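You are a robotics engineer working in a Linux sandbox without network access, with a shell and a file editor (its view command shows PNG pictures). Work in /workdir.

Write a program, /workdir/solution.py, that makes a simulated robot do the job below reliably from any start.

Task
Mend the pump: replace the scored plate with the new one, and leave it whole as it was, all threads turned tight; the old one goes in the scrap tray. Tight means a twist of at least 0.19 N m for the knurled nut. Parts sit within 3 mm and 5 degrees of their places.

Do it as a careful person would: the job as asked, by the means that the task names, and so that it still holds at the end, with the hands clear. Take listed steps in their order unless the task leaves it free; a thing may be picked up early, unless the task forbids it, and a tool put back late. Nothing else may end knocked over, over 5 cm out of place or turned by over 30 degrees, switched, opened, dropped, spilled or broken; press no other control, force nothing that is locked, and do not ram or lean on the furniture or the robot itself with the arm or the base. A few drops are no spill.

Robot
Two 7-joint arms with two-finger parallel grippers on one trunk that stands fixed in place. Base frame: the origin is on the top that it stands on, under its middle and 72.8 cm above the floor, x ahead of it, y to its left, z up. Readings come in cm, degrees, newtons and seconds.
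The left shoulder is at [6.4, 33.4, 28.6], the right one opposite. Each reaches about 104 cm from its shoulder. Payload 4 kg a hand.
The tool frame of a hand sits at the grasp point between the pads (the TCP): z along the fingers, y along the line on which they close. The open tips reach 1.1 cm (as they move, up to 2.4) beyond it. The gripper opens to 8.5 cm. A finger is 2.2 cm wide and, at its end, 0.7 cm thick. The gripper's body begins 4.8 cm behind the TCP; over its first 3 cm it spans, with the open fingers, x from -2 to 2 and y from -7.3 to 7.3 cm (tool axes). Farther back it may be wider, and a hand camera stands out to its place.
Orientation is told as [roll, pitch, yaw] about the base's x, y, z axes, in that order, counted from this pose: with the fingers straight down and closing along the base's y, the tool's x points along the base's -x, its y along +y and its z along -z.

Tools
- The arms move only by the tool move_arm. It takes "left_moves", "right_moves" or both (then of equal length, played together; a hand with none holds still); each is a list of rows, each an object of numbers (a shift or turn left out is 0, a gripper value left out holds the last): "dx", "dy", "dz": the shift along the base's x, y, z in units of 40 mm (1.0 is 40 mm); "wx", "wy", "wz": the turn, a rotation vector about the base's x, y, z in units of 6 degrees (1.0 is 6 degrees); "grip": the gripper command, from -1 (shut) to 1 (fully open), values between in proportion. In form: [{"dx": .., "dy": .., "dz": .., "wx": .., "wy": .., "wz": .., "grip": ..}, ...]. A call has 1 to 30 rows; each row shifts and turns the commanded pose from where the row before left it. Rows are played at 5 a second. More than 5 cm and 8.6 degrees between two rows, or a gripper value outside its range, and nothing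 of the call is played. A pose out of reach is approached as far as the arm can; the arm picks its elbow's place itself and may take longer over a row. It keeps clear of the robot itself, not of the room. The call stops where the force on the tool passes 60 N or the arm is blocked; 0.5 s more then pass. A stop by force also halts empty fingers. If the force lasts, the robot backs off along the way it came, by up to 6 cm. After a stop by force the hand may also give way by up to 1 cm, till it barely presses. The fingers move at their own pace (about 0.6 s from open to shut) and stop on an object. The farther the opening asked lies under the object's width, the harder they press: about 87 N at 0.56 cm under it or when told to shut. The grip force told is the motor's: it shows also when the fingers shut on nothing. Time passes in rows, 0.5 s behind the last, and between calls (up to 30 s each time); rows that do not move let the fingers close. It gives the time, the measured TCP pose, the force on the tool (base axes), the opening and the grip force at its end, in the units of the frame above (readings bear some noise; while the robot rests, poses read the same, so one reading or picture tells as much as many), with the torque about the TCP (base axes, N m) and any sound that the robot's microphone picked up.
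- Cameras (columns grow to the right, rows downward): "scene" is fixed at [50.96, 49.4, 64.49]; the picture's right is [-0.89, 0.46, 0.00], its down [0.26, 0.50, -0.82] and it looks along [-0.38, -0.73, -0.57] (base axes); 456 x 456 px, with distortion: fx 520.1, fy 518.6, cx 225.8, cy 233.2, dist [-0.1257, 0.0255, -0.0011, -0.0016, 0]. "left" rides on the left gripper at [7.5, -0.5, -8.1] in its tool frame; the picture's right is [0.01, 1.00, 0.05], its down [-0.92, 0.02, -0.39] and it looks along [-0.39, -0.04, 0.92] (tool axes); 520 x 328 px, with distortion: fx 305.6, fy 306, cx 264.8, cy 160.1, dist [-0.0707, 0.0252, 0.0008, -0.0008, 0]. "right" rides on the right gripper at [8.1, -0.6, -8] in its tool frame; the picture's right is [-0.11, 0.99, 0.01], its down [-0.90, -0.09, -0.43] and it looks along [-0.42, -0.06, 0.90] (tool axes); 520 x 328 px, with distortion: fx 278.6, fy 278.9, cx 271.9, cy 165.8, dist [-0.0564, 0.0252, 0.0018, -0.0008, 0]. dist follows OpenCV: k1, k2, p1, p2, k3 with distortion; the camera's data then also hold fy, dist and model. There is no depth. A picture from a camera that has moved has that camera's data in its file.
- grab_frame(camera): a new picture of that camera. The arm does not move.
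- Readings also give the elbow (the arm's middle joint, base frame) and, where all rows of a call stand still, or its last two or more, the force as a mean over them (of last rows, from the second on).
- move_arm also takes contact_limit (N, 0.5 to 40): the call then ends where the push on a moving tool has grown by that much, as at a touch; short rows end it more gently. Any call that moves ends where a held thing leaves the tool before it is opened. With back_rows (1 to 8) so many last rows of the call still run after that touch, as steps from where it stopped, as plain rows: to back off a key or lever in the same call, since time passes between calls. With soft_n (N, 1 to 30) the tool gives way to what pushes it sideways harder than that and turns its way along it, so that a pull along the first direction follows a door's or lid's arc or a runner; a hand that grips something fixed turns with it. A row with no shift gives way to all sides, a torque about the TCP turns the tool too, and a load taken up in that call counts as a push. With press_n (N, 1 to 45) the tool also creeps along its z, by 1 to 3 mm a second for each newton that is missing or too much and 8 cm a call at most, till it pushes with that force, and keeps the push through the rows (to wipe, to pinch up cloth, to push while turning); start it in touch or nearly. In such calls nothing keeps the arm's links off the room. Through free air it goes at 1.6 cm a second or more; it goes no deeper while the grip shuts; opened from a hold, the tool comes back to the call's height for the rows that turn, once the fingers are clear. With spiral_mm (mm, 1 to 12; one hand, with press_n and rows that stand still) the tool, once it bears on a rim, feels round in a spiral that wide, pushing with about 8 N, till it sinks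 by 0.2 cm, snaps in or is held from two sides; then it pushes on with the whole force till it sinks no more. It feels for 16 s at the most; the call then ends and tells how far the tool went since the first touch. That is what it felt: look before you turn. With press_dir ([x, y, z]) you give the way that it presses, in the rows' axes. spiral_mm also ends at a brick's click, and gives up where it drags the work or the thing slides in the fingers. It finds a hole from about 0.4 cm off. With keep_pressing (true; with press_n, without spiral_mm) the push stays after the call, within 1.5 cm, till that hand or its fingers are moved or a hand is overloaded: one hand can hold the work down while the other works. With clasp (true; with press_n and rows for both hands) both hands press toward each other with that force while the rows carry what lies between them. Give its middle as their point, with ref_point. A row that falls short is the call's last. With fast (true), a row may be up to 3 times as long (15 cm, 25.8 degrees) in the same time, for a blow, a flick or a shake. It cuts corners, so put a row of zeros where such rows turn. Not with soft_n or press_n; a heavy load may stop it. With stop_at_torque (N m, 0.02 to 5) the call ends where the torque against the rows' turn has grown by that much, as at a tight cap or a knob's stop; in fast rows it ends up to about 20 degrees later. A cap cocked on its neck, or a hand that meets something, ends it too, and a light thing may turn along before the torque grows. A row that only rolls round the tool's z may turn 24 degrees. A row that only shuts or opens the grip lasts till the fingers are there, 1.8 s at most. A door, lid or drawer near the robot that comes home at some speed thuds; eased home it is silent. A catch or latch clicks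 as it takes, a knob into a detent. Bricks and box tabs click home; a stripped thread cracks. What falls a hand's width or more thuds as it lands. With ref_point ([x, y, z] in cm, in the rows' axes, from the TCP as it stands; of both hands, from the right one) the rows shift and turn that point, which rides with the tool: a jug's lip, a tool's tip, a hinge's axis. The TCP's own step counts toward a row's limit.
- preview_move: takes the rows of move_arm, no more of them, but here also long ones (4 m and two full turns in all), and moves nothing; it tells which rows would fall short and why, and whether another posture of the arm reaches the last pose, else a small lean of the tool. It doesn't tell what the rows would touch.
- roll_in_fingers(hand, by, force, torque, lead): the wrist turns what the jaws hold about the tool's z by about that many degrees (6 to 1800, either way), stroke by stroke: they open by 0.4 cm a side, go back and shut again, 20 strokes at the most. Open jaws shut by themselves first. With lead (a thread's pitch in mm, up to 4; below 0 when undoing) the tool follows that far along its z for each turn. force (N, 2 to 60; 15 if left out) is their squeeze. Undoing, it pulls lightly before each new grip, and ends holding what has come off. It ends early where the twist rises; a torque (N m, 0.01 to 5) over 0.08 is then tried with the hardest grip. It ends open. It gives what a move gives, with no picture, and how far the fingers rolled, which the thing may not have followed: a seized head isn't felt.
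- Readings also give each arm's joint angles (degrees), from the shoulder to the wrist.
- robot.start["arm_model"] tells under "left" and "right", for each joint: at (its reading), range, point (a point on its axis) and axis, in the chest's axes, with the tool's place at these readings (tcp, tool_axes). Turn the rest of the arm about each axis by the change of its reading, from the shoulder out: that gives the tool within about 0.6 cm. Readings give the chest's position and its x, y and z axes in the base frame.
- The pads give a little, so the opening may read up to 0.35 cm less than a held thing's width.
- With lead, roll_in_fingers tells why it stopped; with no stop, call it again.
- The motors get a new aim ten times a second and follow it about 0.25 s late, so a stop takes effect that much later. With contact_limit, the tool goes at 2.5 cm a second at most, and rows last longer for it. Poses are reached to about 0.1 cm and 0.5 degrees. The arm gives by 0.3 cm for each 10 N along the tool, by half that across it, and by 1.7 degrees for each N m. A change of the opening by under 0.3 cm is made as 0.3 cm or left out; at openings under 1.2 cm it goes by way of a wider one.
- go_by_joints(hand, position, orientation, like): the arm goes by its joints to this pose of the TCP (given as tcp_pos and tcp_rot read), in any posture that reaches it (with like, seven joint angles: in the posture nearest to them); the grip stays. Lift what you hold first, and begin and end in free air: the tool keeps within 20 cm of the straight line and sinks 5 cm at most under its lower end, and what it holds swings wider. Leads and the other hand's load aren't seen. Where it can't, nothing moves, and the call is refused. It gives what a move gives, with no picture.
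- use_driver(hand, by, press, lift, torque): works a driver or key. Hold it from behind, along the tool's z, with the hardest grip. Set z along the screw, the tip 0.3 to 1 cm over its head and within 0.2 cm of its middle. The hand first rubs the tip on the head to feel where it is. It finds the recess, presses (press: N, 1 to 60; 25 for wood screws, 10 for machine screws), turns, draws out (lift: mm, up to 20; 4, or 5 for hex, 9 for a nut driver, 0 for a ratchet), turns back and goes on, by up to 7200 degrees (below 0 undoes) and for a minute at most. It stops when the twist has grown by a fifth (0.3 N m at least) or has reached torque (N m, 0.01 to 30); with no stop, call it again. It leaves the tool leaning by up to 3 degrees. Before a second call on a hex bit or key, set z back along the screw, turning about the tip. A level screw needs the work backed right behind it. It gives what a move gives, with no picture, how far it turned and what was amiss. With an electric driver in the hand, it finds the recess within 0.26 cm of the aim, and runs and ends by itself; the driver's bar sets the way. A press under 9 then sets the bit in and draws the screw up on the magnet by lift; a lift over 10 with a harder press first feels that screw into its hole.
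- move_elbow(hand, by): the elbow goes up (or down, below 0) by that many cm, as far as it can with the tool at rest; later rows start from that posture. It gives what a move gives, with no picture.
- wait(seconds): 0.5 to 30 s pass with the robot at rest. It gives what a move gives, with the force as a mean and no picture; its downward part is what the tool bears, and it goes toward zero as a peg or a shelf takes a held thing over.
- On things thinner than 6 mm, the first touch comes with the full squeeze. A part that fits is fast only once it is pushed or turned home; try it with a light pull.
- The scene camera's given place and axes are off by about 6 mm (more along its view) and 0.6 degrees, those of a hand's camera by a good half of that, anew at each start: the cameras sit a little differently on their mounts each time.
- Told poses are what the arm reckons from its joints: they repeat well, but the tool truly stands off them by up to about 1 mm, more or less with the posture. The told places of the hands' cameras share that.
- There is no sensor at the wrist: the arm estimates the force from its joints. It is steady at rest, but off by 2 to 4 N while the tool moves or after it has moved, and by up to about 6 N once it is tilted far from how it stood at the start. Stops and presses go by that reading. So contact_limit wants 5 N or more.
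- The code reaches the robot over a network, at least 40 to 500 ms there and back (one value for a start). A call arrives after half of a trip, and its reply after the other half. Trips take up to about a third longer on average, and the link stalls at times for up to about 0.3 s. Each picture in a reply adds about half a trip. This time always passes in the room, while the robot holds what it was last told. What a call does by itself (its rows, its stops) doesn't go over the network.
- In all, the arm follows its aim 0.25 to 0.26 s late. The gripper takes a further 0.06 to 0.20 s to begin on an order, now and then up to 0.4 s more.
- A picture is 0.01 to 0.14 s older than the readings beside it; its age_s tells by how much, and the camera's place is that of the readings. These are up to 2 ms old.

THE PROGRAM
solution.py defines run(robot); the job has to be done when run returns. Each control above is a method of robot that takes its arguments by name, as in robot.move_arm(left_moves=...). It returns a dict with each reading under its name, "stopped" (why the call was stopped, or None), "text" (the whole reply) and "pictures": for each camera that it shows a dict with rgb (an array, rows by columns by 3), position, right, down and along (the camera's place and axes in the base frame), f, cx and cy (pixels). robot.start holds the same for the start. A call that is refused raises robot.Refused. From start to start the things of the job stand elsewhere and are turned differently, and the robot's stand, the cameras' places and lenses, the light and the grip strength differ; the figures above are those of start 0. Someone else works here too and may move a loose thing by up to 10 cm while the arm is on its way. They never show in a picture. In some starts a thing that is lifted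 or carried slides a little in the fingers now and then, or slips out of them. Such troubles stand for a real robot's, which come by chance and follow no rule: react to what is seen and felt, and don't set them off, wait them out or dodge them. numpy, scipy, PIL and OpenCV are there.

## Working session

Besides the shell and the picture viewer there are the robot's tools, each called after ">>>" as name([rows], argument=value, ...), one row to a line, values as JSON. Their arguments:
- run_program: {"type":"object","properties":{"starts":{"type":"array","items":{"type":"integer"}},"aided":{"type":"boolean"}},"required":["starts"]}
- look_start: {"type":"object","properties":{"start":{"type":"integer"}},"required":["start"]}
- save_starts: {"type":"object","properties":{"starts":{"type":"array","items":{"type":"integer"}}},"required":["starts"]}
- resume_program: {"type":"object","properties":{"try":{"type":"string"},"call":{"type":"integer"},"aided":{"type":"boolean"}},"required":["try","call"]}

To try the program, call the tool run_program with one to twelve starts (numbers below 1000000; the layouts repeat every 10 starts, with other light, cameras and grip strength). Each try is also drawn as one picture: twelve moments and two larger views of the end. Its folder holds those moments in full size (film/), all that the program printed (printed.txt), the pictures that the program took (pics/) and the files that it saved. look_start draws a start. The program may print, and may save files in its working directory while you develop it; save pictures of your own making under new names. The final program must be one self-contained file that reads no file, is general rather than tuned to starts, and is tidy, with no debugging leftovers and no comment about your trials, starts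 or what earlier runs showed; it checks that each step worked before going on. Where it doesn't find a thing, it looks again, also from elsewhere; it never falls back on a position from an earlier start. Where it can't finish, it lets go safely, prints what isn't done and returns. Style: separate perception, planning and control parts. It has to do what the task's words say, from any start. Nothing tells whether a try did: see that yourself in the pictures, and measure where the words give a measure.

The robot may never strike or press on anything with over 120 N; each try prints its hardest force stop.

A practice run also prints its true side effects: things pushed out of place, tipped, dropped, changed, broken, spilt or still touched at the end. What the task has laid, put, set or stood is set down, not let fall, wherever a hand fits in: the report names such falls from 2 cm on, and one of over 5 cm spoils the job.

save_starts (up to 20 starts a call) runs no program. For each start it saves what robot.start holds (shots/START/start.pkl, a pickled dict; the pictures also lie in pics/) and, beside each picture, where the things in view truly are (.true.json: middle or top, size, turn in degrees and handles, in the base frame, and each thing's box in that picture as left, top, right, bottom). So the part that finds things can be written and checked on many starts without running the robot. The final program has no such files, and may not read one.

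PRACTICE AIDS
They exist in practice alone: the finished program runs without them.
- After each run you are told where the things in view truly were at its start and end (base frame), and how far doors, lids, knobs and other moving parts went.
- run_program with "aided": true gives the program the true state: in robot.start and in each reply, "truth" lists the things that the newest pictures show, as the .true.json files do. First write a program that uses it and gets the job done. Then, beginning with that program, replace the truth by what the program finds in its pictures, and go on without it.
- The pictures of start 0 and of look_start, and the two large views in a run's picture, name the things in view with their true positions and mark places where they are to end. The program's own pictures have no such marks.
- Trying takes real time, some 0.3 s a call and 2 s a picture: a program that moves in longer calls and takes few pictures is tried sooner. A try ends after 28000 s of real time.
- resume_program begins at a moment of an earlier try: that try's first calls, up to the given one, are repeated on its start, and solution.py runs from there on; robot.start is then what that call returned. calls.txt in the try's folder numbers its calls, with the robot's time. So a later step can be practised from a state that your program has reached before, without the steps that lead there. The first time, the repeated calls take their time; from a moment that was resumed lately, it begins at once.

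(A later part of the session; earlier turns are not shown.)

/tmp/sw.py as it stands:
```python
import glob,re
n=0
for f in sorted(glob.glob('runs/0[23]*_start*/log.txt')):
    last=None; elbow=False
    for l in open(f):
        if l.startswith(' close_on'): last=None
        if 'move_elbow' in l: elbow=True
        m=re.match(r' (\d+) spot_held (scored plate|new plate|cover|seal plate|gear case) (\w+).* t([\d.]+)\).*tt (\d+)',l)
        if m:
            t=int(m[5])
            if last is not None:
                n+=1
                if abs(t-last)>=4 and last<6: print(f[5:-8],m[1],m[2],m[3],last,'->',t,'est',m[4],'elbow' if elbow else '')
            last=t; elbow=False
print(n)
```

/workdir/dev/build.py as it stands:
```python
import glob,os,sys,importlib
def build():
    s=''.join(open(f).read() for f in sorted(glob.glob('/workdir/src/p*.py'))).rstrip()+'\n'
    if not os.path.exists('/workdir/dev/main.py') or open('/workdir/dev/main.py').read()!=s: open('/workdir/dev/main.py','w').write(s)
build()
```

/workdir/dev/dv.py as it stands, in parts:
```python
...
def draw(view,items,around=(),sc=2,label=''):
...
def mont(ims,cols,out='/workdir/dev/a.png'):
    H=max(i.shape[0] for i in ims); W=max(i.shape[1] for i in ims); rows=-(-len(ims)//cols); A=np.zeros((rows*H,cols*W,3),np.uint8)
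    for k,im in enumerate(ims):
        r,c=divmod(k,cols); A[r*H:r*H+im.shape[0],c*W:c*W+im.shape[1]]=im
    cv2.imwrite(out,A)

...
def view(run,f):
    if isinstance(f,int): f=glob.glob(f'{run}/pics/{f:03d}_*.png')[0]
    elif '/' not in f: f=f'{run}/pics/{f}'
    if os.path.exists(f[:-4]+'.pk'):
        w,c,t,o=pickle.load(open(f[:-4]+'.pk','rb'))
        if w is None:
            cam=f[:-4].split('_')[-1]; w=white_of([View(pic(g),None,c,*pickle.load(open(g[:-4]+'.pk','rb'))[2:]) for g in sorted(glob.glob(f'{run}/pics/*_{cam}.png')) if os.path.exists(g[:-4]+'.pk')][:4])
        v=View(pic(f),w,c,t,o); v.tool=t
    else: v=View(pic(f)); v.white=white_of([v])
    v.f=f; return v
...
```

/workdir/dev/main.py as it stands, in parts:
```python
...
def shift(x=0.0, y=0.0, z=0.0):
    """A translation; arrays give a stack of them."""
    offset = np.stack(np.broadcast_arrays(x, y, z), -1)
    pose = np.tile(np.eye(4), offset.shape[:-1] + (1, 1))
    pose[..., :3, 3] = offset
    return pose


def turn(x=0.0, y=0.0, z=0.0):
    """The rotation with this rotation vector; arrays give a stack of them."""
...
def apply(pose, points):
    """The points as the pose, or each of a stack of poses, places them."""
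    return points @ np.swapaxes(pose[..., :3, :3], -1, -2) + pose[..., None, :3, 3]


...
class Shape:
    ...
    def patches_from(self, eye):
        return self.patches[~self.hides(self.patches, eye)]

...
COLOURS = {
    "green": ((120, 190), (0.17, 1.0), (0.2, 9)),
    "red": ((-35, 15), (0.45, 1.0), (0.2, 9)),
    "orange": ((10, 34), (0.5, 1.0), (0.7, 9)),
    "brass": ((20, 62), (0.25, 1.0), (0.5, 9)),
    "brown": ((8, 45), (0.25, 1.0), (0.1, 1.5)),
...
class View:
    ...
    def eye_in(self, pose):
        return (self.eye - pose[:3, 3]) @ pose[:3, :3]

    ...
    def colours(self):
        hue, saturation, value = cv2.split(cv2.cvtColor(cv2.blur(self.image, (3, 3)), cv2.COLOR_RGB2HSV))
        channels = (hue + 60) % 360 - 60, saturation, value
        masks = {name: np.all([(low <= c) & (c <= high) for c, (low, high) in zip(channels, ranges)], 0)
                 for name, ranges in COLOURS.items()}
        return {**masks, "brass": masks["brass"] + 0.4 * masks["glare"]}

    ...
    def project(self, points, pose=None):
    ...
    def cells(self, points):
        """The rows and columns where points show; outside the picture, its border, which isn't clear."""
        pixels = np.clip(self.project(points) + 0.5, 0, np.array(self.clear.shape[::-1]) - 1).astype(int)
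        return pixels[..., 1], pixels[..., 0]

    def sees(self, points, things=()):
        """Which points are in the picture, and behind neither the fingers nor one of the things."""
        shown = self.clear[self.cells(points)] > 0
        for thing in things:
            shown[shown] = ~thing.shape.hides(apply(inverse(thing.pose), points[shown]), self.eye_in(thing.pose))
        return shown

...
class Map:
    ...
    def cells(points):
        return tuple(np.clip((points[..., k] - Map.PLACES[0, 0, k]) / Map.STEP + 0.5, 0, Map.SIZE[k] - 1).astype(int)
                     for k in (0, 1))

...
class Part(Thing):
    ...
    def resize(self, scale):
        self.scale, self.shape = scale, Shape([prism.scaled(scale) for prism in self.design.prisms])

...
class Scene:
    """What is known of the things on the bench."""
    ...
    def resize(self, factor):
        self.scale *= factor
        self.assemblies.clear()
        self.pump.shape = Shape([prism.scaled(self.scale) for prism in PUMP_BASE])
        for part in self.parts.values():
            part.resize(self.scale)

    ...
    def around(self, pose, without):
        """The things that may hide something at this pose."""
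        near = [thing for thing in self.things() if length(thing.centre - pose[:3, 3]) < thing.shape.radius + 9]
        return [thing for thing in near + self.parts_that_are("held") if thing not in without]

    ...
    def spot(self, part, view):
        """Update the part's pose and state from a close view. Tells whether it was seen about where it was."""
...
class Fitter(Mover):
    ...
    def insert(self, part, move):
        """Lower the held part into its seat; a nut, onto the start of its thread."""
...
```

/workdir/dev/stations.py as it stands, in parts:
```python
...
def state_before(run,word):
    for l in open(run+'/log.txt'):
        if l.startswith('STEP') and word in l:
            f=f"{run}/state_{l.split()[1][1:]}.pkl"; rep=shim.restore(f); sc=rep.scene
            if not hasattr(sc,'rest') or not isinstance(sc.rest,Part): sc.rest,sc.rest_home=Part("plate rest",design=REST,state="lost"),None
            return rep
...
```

```bash
cd /workdir && cat dev/l.sh; grep -m2 "spot_held" runs/036_start444/log.txt | cut -c1-200; sed -n 1,304p src/p2_see.py
```

```text
#!/bin/bash
# log lines from call a to call b:  l.sh run_start a n
f=/workdir/runs/$1/log.txt; n=$(awk -v a=$2 '/^ +#[0-9]+/{k=substr($1,2)+0; if(k>=a){print NR; exit}}' $f); tail -n +$n $f | head -${3:-30} | sed "s/  */ /g; s/{'contact_limit': 9}/CL/; s/{'stop_at_torque': \([0-9.]*\)}/ST\1/; s/\. / /g; s/\.\]/]/g; s/\[ /[/g; s/truetilt/tt/; s/_left.png//; s/_right.png//; s/the force on the tool changed/force/" | cut -c1-${4:-170}
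    110_left.png spot_held coupling True 0.47/0.48/0.15x31 held (19.14,-15.28,10.64 h101.0 t0.1)  ERR [ 0.04  0.02 -0.02] yaw -1.0 truetilt 0 0.3s
    114_left.png spot_held coupling True 0.48/0.52/0.16x31 held (8.01,-10.94,3.96 h-48.8 t1.5)  ERR [-0.11 -0.01  0.1 ] yaw -0.8 truetilt 0 0.2s
# ======================================================================================
# Perception
# ======================================================================================

# Ranges of hue, saturation and brightness, with the bench's grey as white.
COLOURS = {
    "green": ((120, 190), (0.17, 1.0), (0.2, 9)),
    "red": ((-35, 15), (0.45, 1.0), (0.2, 9)),
    "orange": ((10, 34), (0.5, 1.0), (0.7, 9)),
    "brass": ((20, 62), (0.25, 1.0), (0.5, 9)),
    "brown": ((8, 45), (0.25, 1.0), (0.1, 1.5)),
    "black": ((-60, 300), (0.0, 1.0), (0.0, 0.6)),
    "grey": ((-60, 300), (0.0, 0.22), (0.35, 9)),
    "glare": ((-60, 300), (0.0, 0.25), (1.35, 9)),
}
SLANTS = 8  # classes of edge direction


def distance_to(mask):
    return cv2.distanceTransform((~mask).astype(np.uint8), cv2.DIST_L2, 5).clip(0, 1000)


def large_patches(mask, least):
    labels = ndimage.label(mask, np.ones((3, 3)))[0]
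    return mask & (np.bincount(labels.ravel()) >= least)[labels]


def longest_run(mask):
    runs = ndimage.label(mask)[0]
    return runs == 1 + np.bincount(runs, minlength=2)[1:].argmax()


def slant_class(angles):
    return np.round(angles * SLANTS / 180).astype(int) % SLANTS


class View:
    """One picture with its camera. A hand's view also knows what its fingers cover."""

    def __init__(self, picture, white=None, correction=np.eye(4), tool=None, opening=0.0):
        self.picture, self.white = picture, white
        axes = np.column_stack([picture[key] for key in ("right", "down", "along")])
        self.told_pose = frame(axes, picture["position"])
        self.pose = self.told_pose @ correction
        self.clear = np.zeros(picture["rgb"].shape[:2], np.uint8)
        self.clear[3:-3, 3:-3] = 1
        if tool is not None:
            for piece in finger_pieces(opening):
                self.blot(self.clear, apply(tool, piece), 9)

    def blot(self, mask, corners, border):
        """Clear the mask where a convex body shows."""
        outline = cv2.convexHull(self.project(corners).astype(np.int32))
        cv2.fillConvexPoly(mask, outline, 0)
        cv2.polylines(mask, [outline], True, 0, border)

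    @property
    def eye(self):
        return self.pose[:3, 3]

    def eye_in(self, pose):
        return (self.eye - pose[:3, 3]) @ pose[:3, :3]

    def forget(self):
        """Free the memory of what has been worked out from the picture."""
        for name in ("image", "gradients", "colours", "to_edges"):
            vars(self).pop(name, None)

    @cached_property
    def image(self):
        return ((self.picture["rgb"] + 1.0) / self.white).astype(np.float32)

    @cached_property
    def gradients(self):
        """The three channels' gradients along the columns, and along the rows."""
        fine, coarse = (cv2.GaussianBlur(self.image, (0, 0), blur) for blur in (0.6, 6))
        return [cv2.Sobel(fine, -1, dx, 1 - dx) / (8 * coarse + 2) for dx in (1, 0)]

    @cached_property
    def grain(self):
        """The gradient below which nothing counts as an edge."""
        return max(0.012, 3.0 * np.median(length(self.gradients[0][::3, ::3])))

    @cached_property
    def colours(self):
        hue, saturation, value = cv2.split(cv2.cvtColor(cv2.blur(self.image, (3, 3)), cv2.COLOR_RGB2HSV))
        channels = (hue + 60) % 360 - 60, saturation, value
        masks = {name: np.all([(low <= c) & (c <= high) for c, (low, high) in zip(channels, ranges)], 0)
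                 for name, ranges in COLOURS.items()}
        return {**masks, "brass": masks["brass"] + 0.4 * masks["glare"]}

    @cached_property
    def to_edges(self):
        """For each class of slant, every pixel's distance to the nearest edge of that class."""
        gx, gy = self.gradients
        edges = cv2.Canny(*[(100 * g / self.grain).astype(np.int16) for g in (gx, gy)], 55, 110, L2gradient=True)
        slants = slant_class(np.degrees(np.arctan2(2 * (gx * gy).sum(2), (gx * gx - gy * gy).sum(2))) / 2)
        return np.array([distance_to((edges > 0) & (slants == k) & (self.clear > 0)) for k in range(SLANTS)])

    @cached_property
    def plain(self):
        """Where the picture is as grey and smooth as the bare bench, specks aside."""
        fine, coarse = (cv2.GaussianBlur(np.log(self.image + 0.1), (0, 0), blur) for blur in (1.3, 4.2))
        roughness = np.hypot(*(length(cv2.Sobel(fine - coarse, -1, dx, 1 - dx)) / 8 for dx in (1, 0)))
        rough = large_patches(roughness > max(0.006, 3.8 * np.percentile(roughness, 30)), 150)
        return self.colours["grey"] & ~rough

    def project(self, points, pose=None):
        pose = self.pose if pose is None else pose
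        seen = (points - pose[:3, 3]) @ pose[:3, :3]
        depth = np.maximum(seen[..., 2], 1e-3)
        x, y = np.clip(seen[..., 0] / depth, -2, 2), np.clip(seen[..., 1] / depth, -2, 2)
        k1, k2, p1, p2, k3 = self.picture.get("dist", np.zeros(5))
        r2 = np.minimum(x * x + y * y, 2.5)
        radial = 1 + r2 * (k1 + r2 * (k2 + r2 * k3))
        x, y = (x * radial + 2 * p1 * x * y + p2 * (r2 + 2 * x * x),
                y * radial + 2 * p2 * x * y + p1 * (r2 + 2 * y * y))
        return np.stack([x * self.picture["f"] + self.picture["cx"],
                         y * self.picture.get("fy", self.picture["f"]) + self.picture["cy"]], -1)

    def cells(self, points):
        """The rows and columns where points show; outside the picture, its border, which isn't clear."""
        pixels = np.clip(self.project(points) + 0.5, 0, np.array(self.clear.shape[::-1]) - 1).astype(int)
        return pixels[..., 1], pixels[..., 0]

    def sees(self, points, things=()):
        """Which points are in the picture, and behind neither the fingers nor one of the things."""
        shown = self.clear[self.cells(points)] > 0
        for thing in things:
            shown[shown] = ~thing.shape.hides(apply(inverse(thing.pose), points[shown]), self.eye_in(thing.pose))
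        return shown

    def sight_past(self, things, border=15):
        """The mask of the pixels that neither the fingers nor the things cover."""
        sight = self.clear.copy()
        for thing in things:
            if self.sees(apply(thing.pose, thing.shape.hull)).any():
                for prism in thing.shape.solids:
                    self.blot(sight, apply(thing.pose, prism.corners), border)
        return sight

    def without(self, things):
        """The view blind to the edges of known things, which might pass for those of another."""
        view = copy.copy(self)
        view.forget()
        view.clear = self.clear.copy()
        for thing in things:
            edges = self.edges_of(thing.shape, thing.pose, [other for other in things if other is not thing])
            stretch = (edges[:, 1] - edges[:, 0])[:, None] * thing.shape.spacing * [[-25], [25]]
            ends = self.project(apply(thing.pose, edges[:, :1] + stretch))
            cv2.polylines(view.clear, list(ends.round().astype(np.int32)), False, 0, 3)
        return view

    def edges_of(self, shape, pose, around=()):
        """The shape's edges that show here, as pairs of close points in the shape's frame."""
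        edges = shape.edges_from(self.eye_in(pose))
        return edges[self.sees(apply(pose, edges[:, 0]), around)]

    def edge_offsets(self, pixel_pairs, reach):
        """How far beside each expected edge the likeliest edge of the picture lies; NaN where there is none."""
        if not len(pixel_pairs):
            return np.zeros(0)
        pixels, normals = pixel_pairs[:, 0], normals_of(pixel_pairs)
        steps = np.arange(-reach - 0.5, reach + 0.6, 0.5)
        at = (pixels[:, None] + normals[:, None] * steps[:, None]).astype(np.float32)
        gx, gy = (cv2.remap(gradient, at, None, cv2.INTER_CUBIC) for gradient in self.gradients)
        nx, ny = normals.T[:, :, None, None]
        across, along = length(gx * nx + gy * ny), length(gy * nx - gx * ny)
        before, here, after = across[:, :-2], across[:, 1:-1], across[:, 2:]
        peak = (here >= before) & (here > after) & (here > self.grain) & (here > 1.7 * along[:, 1:-1])
        merit = peak * np.sqrt(np.minimum(here, 8 * self.grain)) * np.exp(-(steps[1:-1] / reach) ** 2)
        best = np.arange(len(pixels)), merit.argmax(1)
        bend = np.maximum(2 * here[best] - before[best] - after[best], 1e-9)
        return np.where(peak[best], steps[1:-1][best[1]] + 0.25 * (after[best] - before[best]) / bend, np.nan)

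    def colour_share(self, shape, pose, around=()):
        """How much of the shape shows its colour here, and at how many points that was tried."""
        points = apply(pose, shape.patches_from(self.eye_in(pose)))
        matches = self.colours[shape.colour][self.cells(points[self.sees(points, around)])]
        return matches.sum(), len(matches)


def white_of(views):
    """The colour that one camera gives to the grey of the bench, which the robot stands on."""
    ahead = at_height(lattice(np.arange(8.0, 25, 2), np.arange(-45.0, 46, 2)), 0.0).reshape(-1, 3)
    pixels = np.vstack([view.picture["rgb"][view.cells(ahead[view.sees(ahead)])] for view in views]
                       + [views[0].picture["rgb"][30::60, 30::60].reshape(-1, 3)]) + 1.0
    pixels = pixels[pixels.min(1) > 0.6 * pixels.max(1)]
    return np.median(pixels / pixels.mean(1, keepdims=True), 0) * np.median(pixels.mean(1))


def normals_of(pixel_pairs):
    return unit(pixel_pairs[:, 1] - pixel_pairs[:, 0])[:, ::-1] * [1, -1]


@dataclass
class Match:
    """A pose for a shape, and the share of its edges and colour that the pictures bear out."""
    pose: np.ndarray
    support: float


def best_of(matches):
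    return max(matches, key=lambda match: match.support, default=Match(np.eye(4), 0.0))


def edge_support(hits, normals):
    """The share of edges that were found. Edges that run only one way don't make a good match."""
    weights = (normals @ direction(np.arange(0, 180, 15)).T) ** 2
    return np.sqrt(hits.sum() / (len(hits) + 12) * (hits @ weights / (weights.sum(0) + 4)).min())


def fit(shape, pose, views, spread, around=(), reach=5, pivot=None):
    """Lay the shape's edges on the pictures' edges, from as far as the reach, in pixels.

    The spread tells how far the pose may be off along and about the pivot's axes.
    """
    pivot = pose @ shift(*shape.middle) if pivot is None else pivot
    offset = inverse(pivot) @ pose
    basis = np.diag(np.array(spread, float))[np.array(spread) > 0]
    state = np.zeros(len(basis))

    def posed(values):
        return nudged(pivot, values @ basis) @ offset

    for reaches in ((reach, 0.7 * reach, 3), (2, 1.5)):
        edges = [view.edges_of(shape, posed(state), around) for view in views]
        for span in reaches:
            trials = [posed(values) for values in (state, *(state + 0.01 * np.eye(len(basis))))]
            pixels = [view.project(apply(np.array(trials)[:, None], e)) for view, e in zip(views, edges)]
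            gaps = np.concatenate([view.edge_offsets(p[0], span) for view, p in zip(views, pixels)])
            pixels = np.concatenate(pixels, 1)
            slopes = 100 * np.einsum("knd,nd->nk", pixels[1:, :, 0] - pixels[0, :, 0], normals_of(pixels[0]))
            found, gaps = np.isfinite(gaps), np.nan_to_num(gaps)
            step = np.zeros(len(basis))
            for width in (1.0, 0.6, 0.4, 0.4):
                weighted = slopes.T * found / (1 + ((gaps - slopes @ step) / (width * span)) ** 2) ** 2
                step = np.linalg.solve(weighted @ slopes + span ** 2 * np.eye(len(basis)),
                                       weighted @ gaps - span ** 2 * state)
            state = state + step
    borne_out = edge_support(found * np.exp(-((gaps - slopes @ step) / 1.2) ** 2), normals_of(pixels[0]))
    coloured, tried = np.sum([view.colour_share(shape, posed(state), around) for view in views], 0)
    return Match(posed(state), borne_out * min(1.0, 0.4 + 1.2 * (coloured + 0.5) / (tried + 1)))


def likeness(shape, view, poses, typical, blur):
    """How well each of many poses, all much like the typical one, lays the shape on like edges and on its colour."""
    edges, patches = shape.sketch_from(view.eye_in(typical))
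    slants = slant_class(bearing(normals_of(view.project(apply(typical, edges)))))
    cells = view.cells(apply(poses, edges[:, 0]))
    blur = max(1.5, blur * view.picture["f"] / length(typical[:3, 3] - view.eye))
    alike, across = (np.exp(-(view.to_edges[((slants + k) % SLANTS, *cells)] / blur) ** 2) for k in (0, SLANTS // 2))
    coloured = view.colours[shape.colour][view.cells(apply(poses, patches))]
    return np.where(view.clear[cells], alike - 0.5 * across, 0.1).mean(1) * (0.3 + coloured.sum(1) / (len(patches) + 1))


def improved(match, shape, views, spread, around=()):
    """Get a match out of a near miss: narrow a cloud of poses down to the likeliest, and fit anew from there."""
    chance = np.random.default_rng(0)
    pivot = match.pose @ shift(*shape.middle)
    spread = np.array(spread, float)
    rivals = [match]
    for _ in range(3):
        middle, deviations = 0.7 * spread * chance.standard_normal(6), np.diag(spread)
        for blur in np.geomspace(0.6, 0.1, 12):
            changes = np.vstack([middle, middle + chance.standard_normal((150, len(deviations))) @ deviations])
            poses = nudged(pivot, changes.T) @ shift(*-shape.middle)
            best = np.argsort(-sum(likeness(shape, view, poses, poses[0], blur) for view in views))[:16]
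            deviations = np.vstack([(changes[best] - middle) / 4, 0.2 * blur * np.diag(spread)])
            middle = changes[best].mean(0)
        rivals.append(fit(shape, poses[best[0]], views, spread, around))
    best = best_of(rivals)
    return improved(best, shape, views, spread, around) if best.support > match.support + 0.03 else best


def may_be_at(shape, view, places, step):
    """At which places the view shows edges and the shape's colour close by."""
    gaps = np.maximum(distance_to(view.colours[shape.colour] > 0), view.to_edges.min(0))
    gaps = np.pad(gaps[1:-1, 1:-1], 1, constant_values=np.inf)
    near = (0.5 * shape.radius + step) * view.picture["f"] / length(places - view.eye)
    return gaps[view.cells(places + UP * min(shape.height, shape.radius) / 2)] < near


def search(shape, views, places, attitudes, step, count, ground=None, per_place=3):
    """The likeliest poses of a shape, of all the attitudes at all the places, or resting on a map's ground."""
    places = places[sum(may_be_at(shape, view, places, step) for view in views) >= len(views) / 2]
    tiles = np.floor((places - places[:1]) / [8, 8, 3] + 0.5)
    found = []
    for tile in np.unique(tiles, axis=0):
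        group = places[(tiles == tile).all(1)]
        for attitude in attitudes:
            poses = shift(*group.T) @ attitude
            if ground is not None:
                poses[:, 2, 3] -= headroom(ground, poses, shape.core)
            scores = sum(likeness(shape, view, poses, poses.mean(0), 0.8 * step) for view in views)
            found.append((scores.max(), poses[scores.argmax()] @ shift(*shape.middle)))
    kept = []
    for _, pose in sorted(found, key=lambda item: -item[0])[:400]:
        angles = [angle for gap, angle in (difference(pose, other) for other in kept) if gap < 2]
        if len(kept) < count and len(angles) < per_place and min(angles, default=180) > 35:
            kept.append(pose)
    return [pose @ shift(*-shape.middle) for pose in kept]
```

```bash
cd /workdir && cat > /tmp/v2.py <<'EOF'
import sys; sys.path.insert(0,'/workdir/dev')
from stations import *
run='runs/036_start444'
rep=state_before(run,'fit seal'); sc=rep.scene; p=sc.parts['seal plate']
pose=shift(18.82,-13.83,5.18)@turn(z=101.7)
ims=[]
for k in (689,697):
    v=view(run,k); ims.append(draw(v,[(p.shape,pose)],sc.around(pose,[p]),sc=1.5)); c=v.colours['orange']; print(c.dtype,c.shape,c.max(), v.white)
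    ims.append(cv2.resize(np.dstack([np.clip(c*255.,0,255).astype(np.uint8)]*3),ims[-1].shape[1::-1]))
    pts=apply(pose,np.array([[3,1.5,.5],[-3,-1.5,.5],[-4,1.5,.5]])); uv=v.project(pts).round().astype(int); print([v.picture['rgb'][b,a] for a,b in uv.reshape(-1,2) if 0<=b<328])
mont(ims,2)
EOF
python /tmp/v2.py
```

```text
bool (328, 520) True [103.78 104.97  96.22]
[array([163,  62,  41], dtype=uint8), array([188,  75,  51], dtype=uint8), array([174,  68,  46], dtype=uint8)]
bool (328, 520) True [103.78 104.97  96.22]
[array([184,  72,  48], dtype=uint8), array([196,  78,  54], dtype=uint8), array([184,  71,  48], dtype=uint8)]
```

View /workdir/dev/a.png

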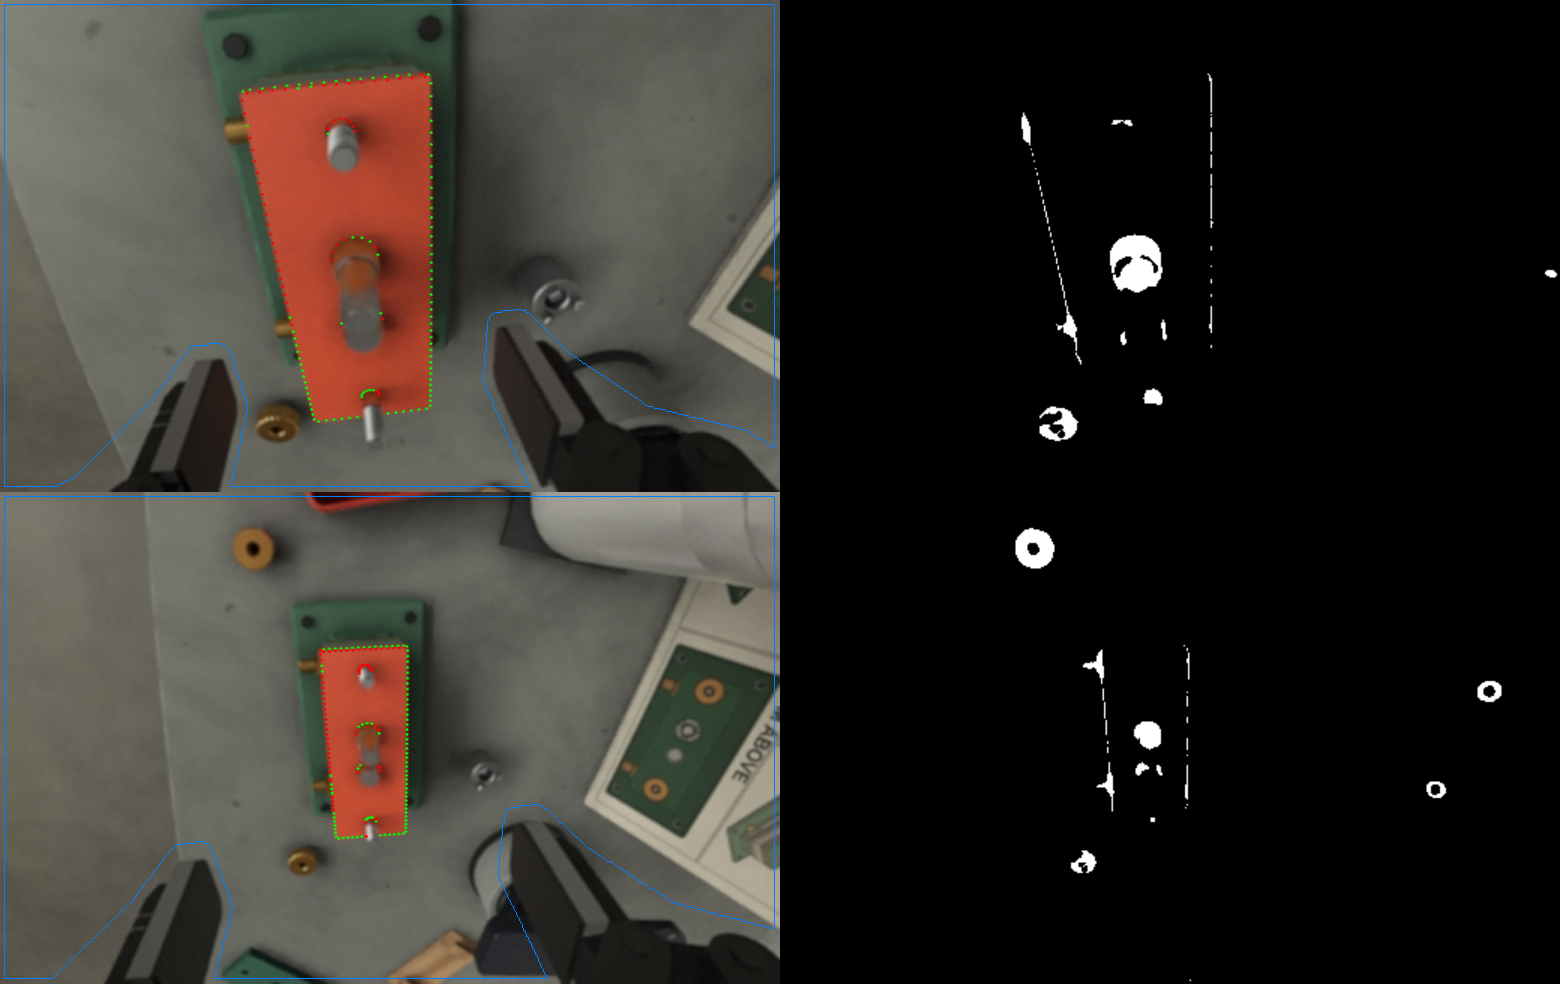

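```bash
cd /workdir && sed -i "s/r' (\\\\d+) spot_held/r' +(\\\\d+)_\\\\w+.png spot_held/; s/tt (\\\\d+)/truetilt (\\\\d+)/; s/l.startswith(' close_on')/'close_on' in l/" /tmp/sw.py && python /tmp/sw.py; cat > /tmp/col.py <<'EOF'
import sys; sys.path.insert(0,'/workdir/dev')
from dv import *
import re, collections
sc=Scene(); out=collections.defaultdict(list)
for run in sorted(glob.glob('runs/0[23]*_start*')):
    if not os.path.exists(run+'/log.txt') or not glob.glob(run+'/pics/*.pk'): continue
    got=collections.defaultdict(list)
    for l in open(run+'/log.txt'):
        m=re.match(r' +(\d+_\w+.png) spot(?:_pump| ([a-z ]+)) \w+ .*?\(([-\d.]+),([-\d.]+),([-\d.]+) h([-\d.]+) t([\d.]+)\).*ERR \[ *([-\d.]+) +([-\d.]+)',l)
        if m and float(m[7])<3 and abs(float(m[8]))+abs(float(m[9]))<0.4: got[m[2] or 'pump'].append((m[1],shift(float(m[3]),float(m[4]),float(m[5]))@turn(z=float(m[6]))))
    for name,items in got.items():
        shape=sc.pump.shape if name=='pump' else sc.parts[name].shape if name in sc.parts else None
        if shape is None: continue
        for f,pose in [items[0],items[len(items)//2],items[-1]]:
            if not os.path.exists(f'{run}/pics/{f}'): continue
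            try: v=view(run,f)
            except Exception as e: continue
            pts=apply(pose,shape.patches_from(v.eye_in(pose))); pts=pts[v.sees(pts)]
            if len(pts)<4: continue
            hsv=cv2.cvtColor(cv2.blur(v.image,(3,3)),cv2.COLOR_RGB2HSV)[v.cells(pts)]; hsv[:,0]=(hsv[:,0]+60)%360-60
            out[name].append((run[5:],*np.median(hsv,0),v.colours[shape.colour][v.cells(pts)].mean(),shape.colour))
pickle.dump(dict(out),open('/tmp/col.pk','wb'))
for name,rows in out.items():
    a=np.array([r[1:5] for r in rows]); print(name,rows[0][5],COLOURS[rows[0][5]],len(rows),len({r[0] for r in rows}))
    for k,n in enumerate(('hue','sat','val','share')): print('   ',n,np.percentile(a[:,k],[0,2,10,50,90,98,100]).round(2))
EOF
time python /tmp/col.py
```

```text
020_start208 571 new plate True 5 -> 0 est 0.2 elbow
020_start208 846 cover True 1 -> 12 est 11.8 elbow
023_start213 715 gear case True 4 -> 0 est 0.3 
023_start219 829 new plate True 0 -> 6 est 6.0 elbow
026_start247 489 seal plate True 0 -> 4 est 4.3 
026_start247 572 scored plate True 4 -> 0 est 0.5 
029_start276 593 scored plate True 0 -> 10 est 10.1 
029_start278 622 new plate True 0 -> 4 est 4.4 
030_start298 146 new plate True 5 -> 1 est 0.3 
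032_start208 148 new plate True 5 -> 1 est 0.5 
035_start413 719 scored plate True 0 -> 20 est 12.6 
035_start420 616 new plate True 0 -> 8 est 8.1 elbow
035_start429 593 new plate True 0 -> 4 est 4.3 
035_start429 602 new plate True 4 -> 0 est 0.2 
035_start438 614 new plate True 5 -> 1 est 0.3 
036_start440 617 scored plate False 1 -> 30 est 0.1 elbow
036_start455 659 new plate True 0 -> 9 est 9.5 
591
new plate brass ((20, 62), (0.25, 1.0), (0.5, 9)) 243 81
    hue [21.94 22.82 24.84 31.52 35.82 38.75 39.99]
    sat [0.41 0.53 0.55 0.62 0.72 0.77 0.82]
    val [0.64 0.7  0.8  1.   1.45 1.99 2.04]
    share [0.82 0.85 0.93 1.   1.   1.   1.  ]
pump green ((120, 190), (0.17, 1.0), (0.2, 9)) 244 84
    hue [  8.46 140.11 146.35 153.52 164.67 170.82 173.09]
    sat [0.21 0.23 0.25 0.3  0.35 0.37 0.71]
    val [0.18 0.28 0.38 0.68 0.87 1.03 1.73]
    share [0.2  0.61 0.75 1.   1.   1.   1.  ]
coupling grey ((-60, 300), (0.0, 0.22), (0.35, 9)) 231 77
    hue [ -7.46 167.13 193.6  214.85 226.53 232.75 242.3 ]
    sat [0.01 0.02 0.03 0.05 0.07 0.08 0.11]
    val [0.53 0.6  0.68 0.84 1.08 1.43 2.32]
    share [0.6  0.69 0.75 0.88 1.   1.   1.  ]
first nut brass ((20, 62), (0.25, 1.0), (0.5, 9)) 213 71
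    hue [-28.07  32.4   34.07  42.18  57.38 126.8  269.87]
    sat [0.03 0.05 0.29 0.59 0.68 0.73 0.74]
    val [0.52 0.65 0.97 1.56 2.24 2.59 2.79]
    share [0.24 0.35 0.58 0.88 0.97 1.   1.  ]
second nut brass ((20, 62), (0.25, 1.0), (0.5, 9)) 213 71
    hue [ 31.14  32.94  34.6   40.97  53.88  70.71 235.78]
    sat [0.04 0.13 0.42 0.61 0.7  0.73 0.78]
    val [0.57 0.76 0.92 1.41 2.2  2.72 3.  ]
    share [0.28 0.39 0.69 0.88 0.97 1.   1.  ]
cover green ((120, 190), (0.17, 1.0), (0.2, 9)) 240 80
    hue [142.83 145.63 147.88 157.32 167.13 173.5  174.53]
    sat [0.17 0.22 0.26 0.31 0.36 0.38 0.39]
    val [0.44 0.48 0.58 0.81 1.02 1.15 1.22]
    share [0.53 0.59 0.8  0.94 1.   1.   1.  ]
seal plate orange ((10, 34), (0.5, 1.0), (0.7, 9)) 210 70
    hue [ 7.04  8.81 13.03 19.43 25.03 27.81 29.22]
    sat [0.53 0.63 0.69 0.78 0.9  0.97 0.99]
    val [0.96 1.24 1.45 1.73 2.04 2.33 2.55]
    share [0.   0.01 0.88 0.94 1.   1.   1.  ]
idler gear black ((-60, 300), (0.0, 1.0), (0.0, 0.6)) 207 69
    hue [-21.06  -1.61 101.67 233.99 255.64 267.17 277.2 ]
    sat [0.02 0.03 0.04 0.06 0.09 0.12 0.16]
    val [0.11 0.15 0.19 0.27 0.48 0.7  0.94]
    share [0.25 0.43 0.62 1.   1.   1.   1.  ]
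drive gear black ((-60, 300), (0.0, 1.0), (0.0, 0.6)) 207 69
    hue [-12.16  20.33 173.43 237.29 257.06 267.27 275.42]
    sat [0.03 0.03 0.04 0.06 0.1  0.12 0.14]
    val [0.14 0.17 0.2  0.27 0.38 0.47 0.7 ]
    share [0.33 0.71 0.86 1.   1.   1.   1.  ]
gear case grey ((-60, 300), (0.0, 0.22), (0.35, 9)) 210 70
    hue [-49.09 -37.63 -25.03 223.6  271.16 282.95 288.19]
    sat [0.01 0.01 0.02 0.02 0.04 0.06 0.15]
    val [0.82 0.86 0.95 1.15 1.52 2.26 3.36]
    share [1. 1. 1. 1. 1. 1. 1.]
scored plate brown ((8, 45), (0.25, 1.0), (0.1, 1.5)) 204 68
    hue [15.65 17.66 19.79 25.87 32.06 34.77 35.94]
    sat [0.28 0.48 0.54 0.62 0.73 0.79 0.84]
    val [0.49 0.51 0.58 0.72 0.89 1.   1.36]
    share [0.65 0.71 0.82 1.   1.   1.   1.  ]
real	0m48.195s
user	0m35.271s
sys	0m7.217s
```

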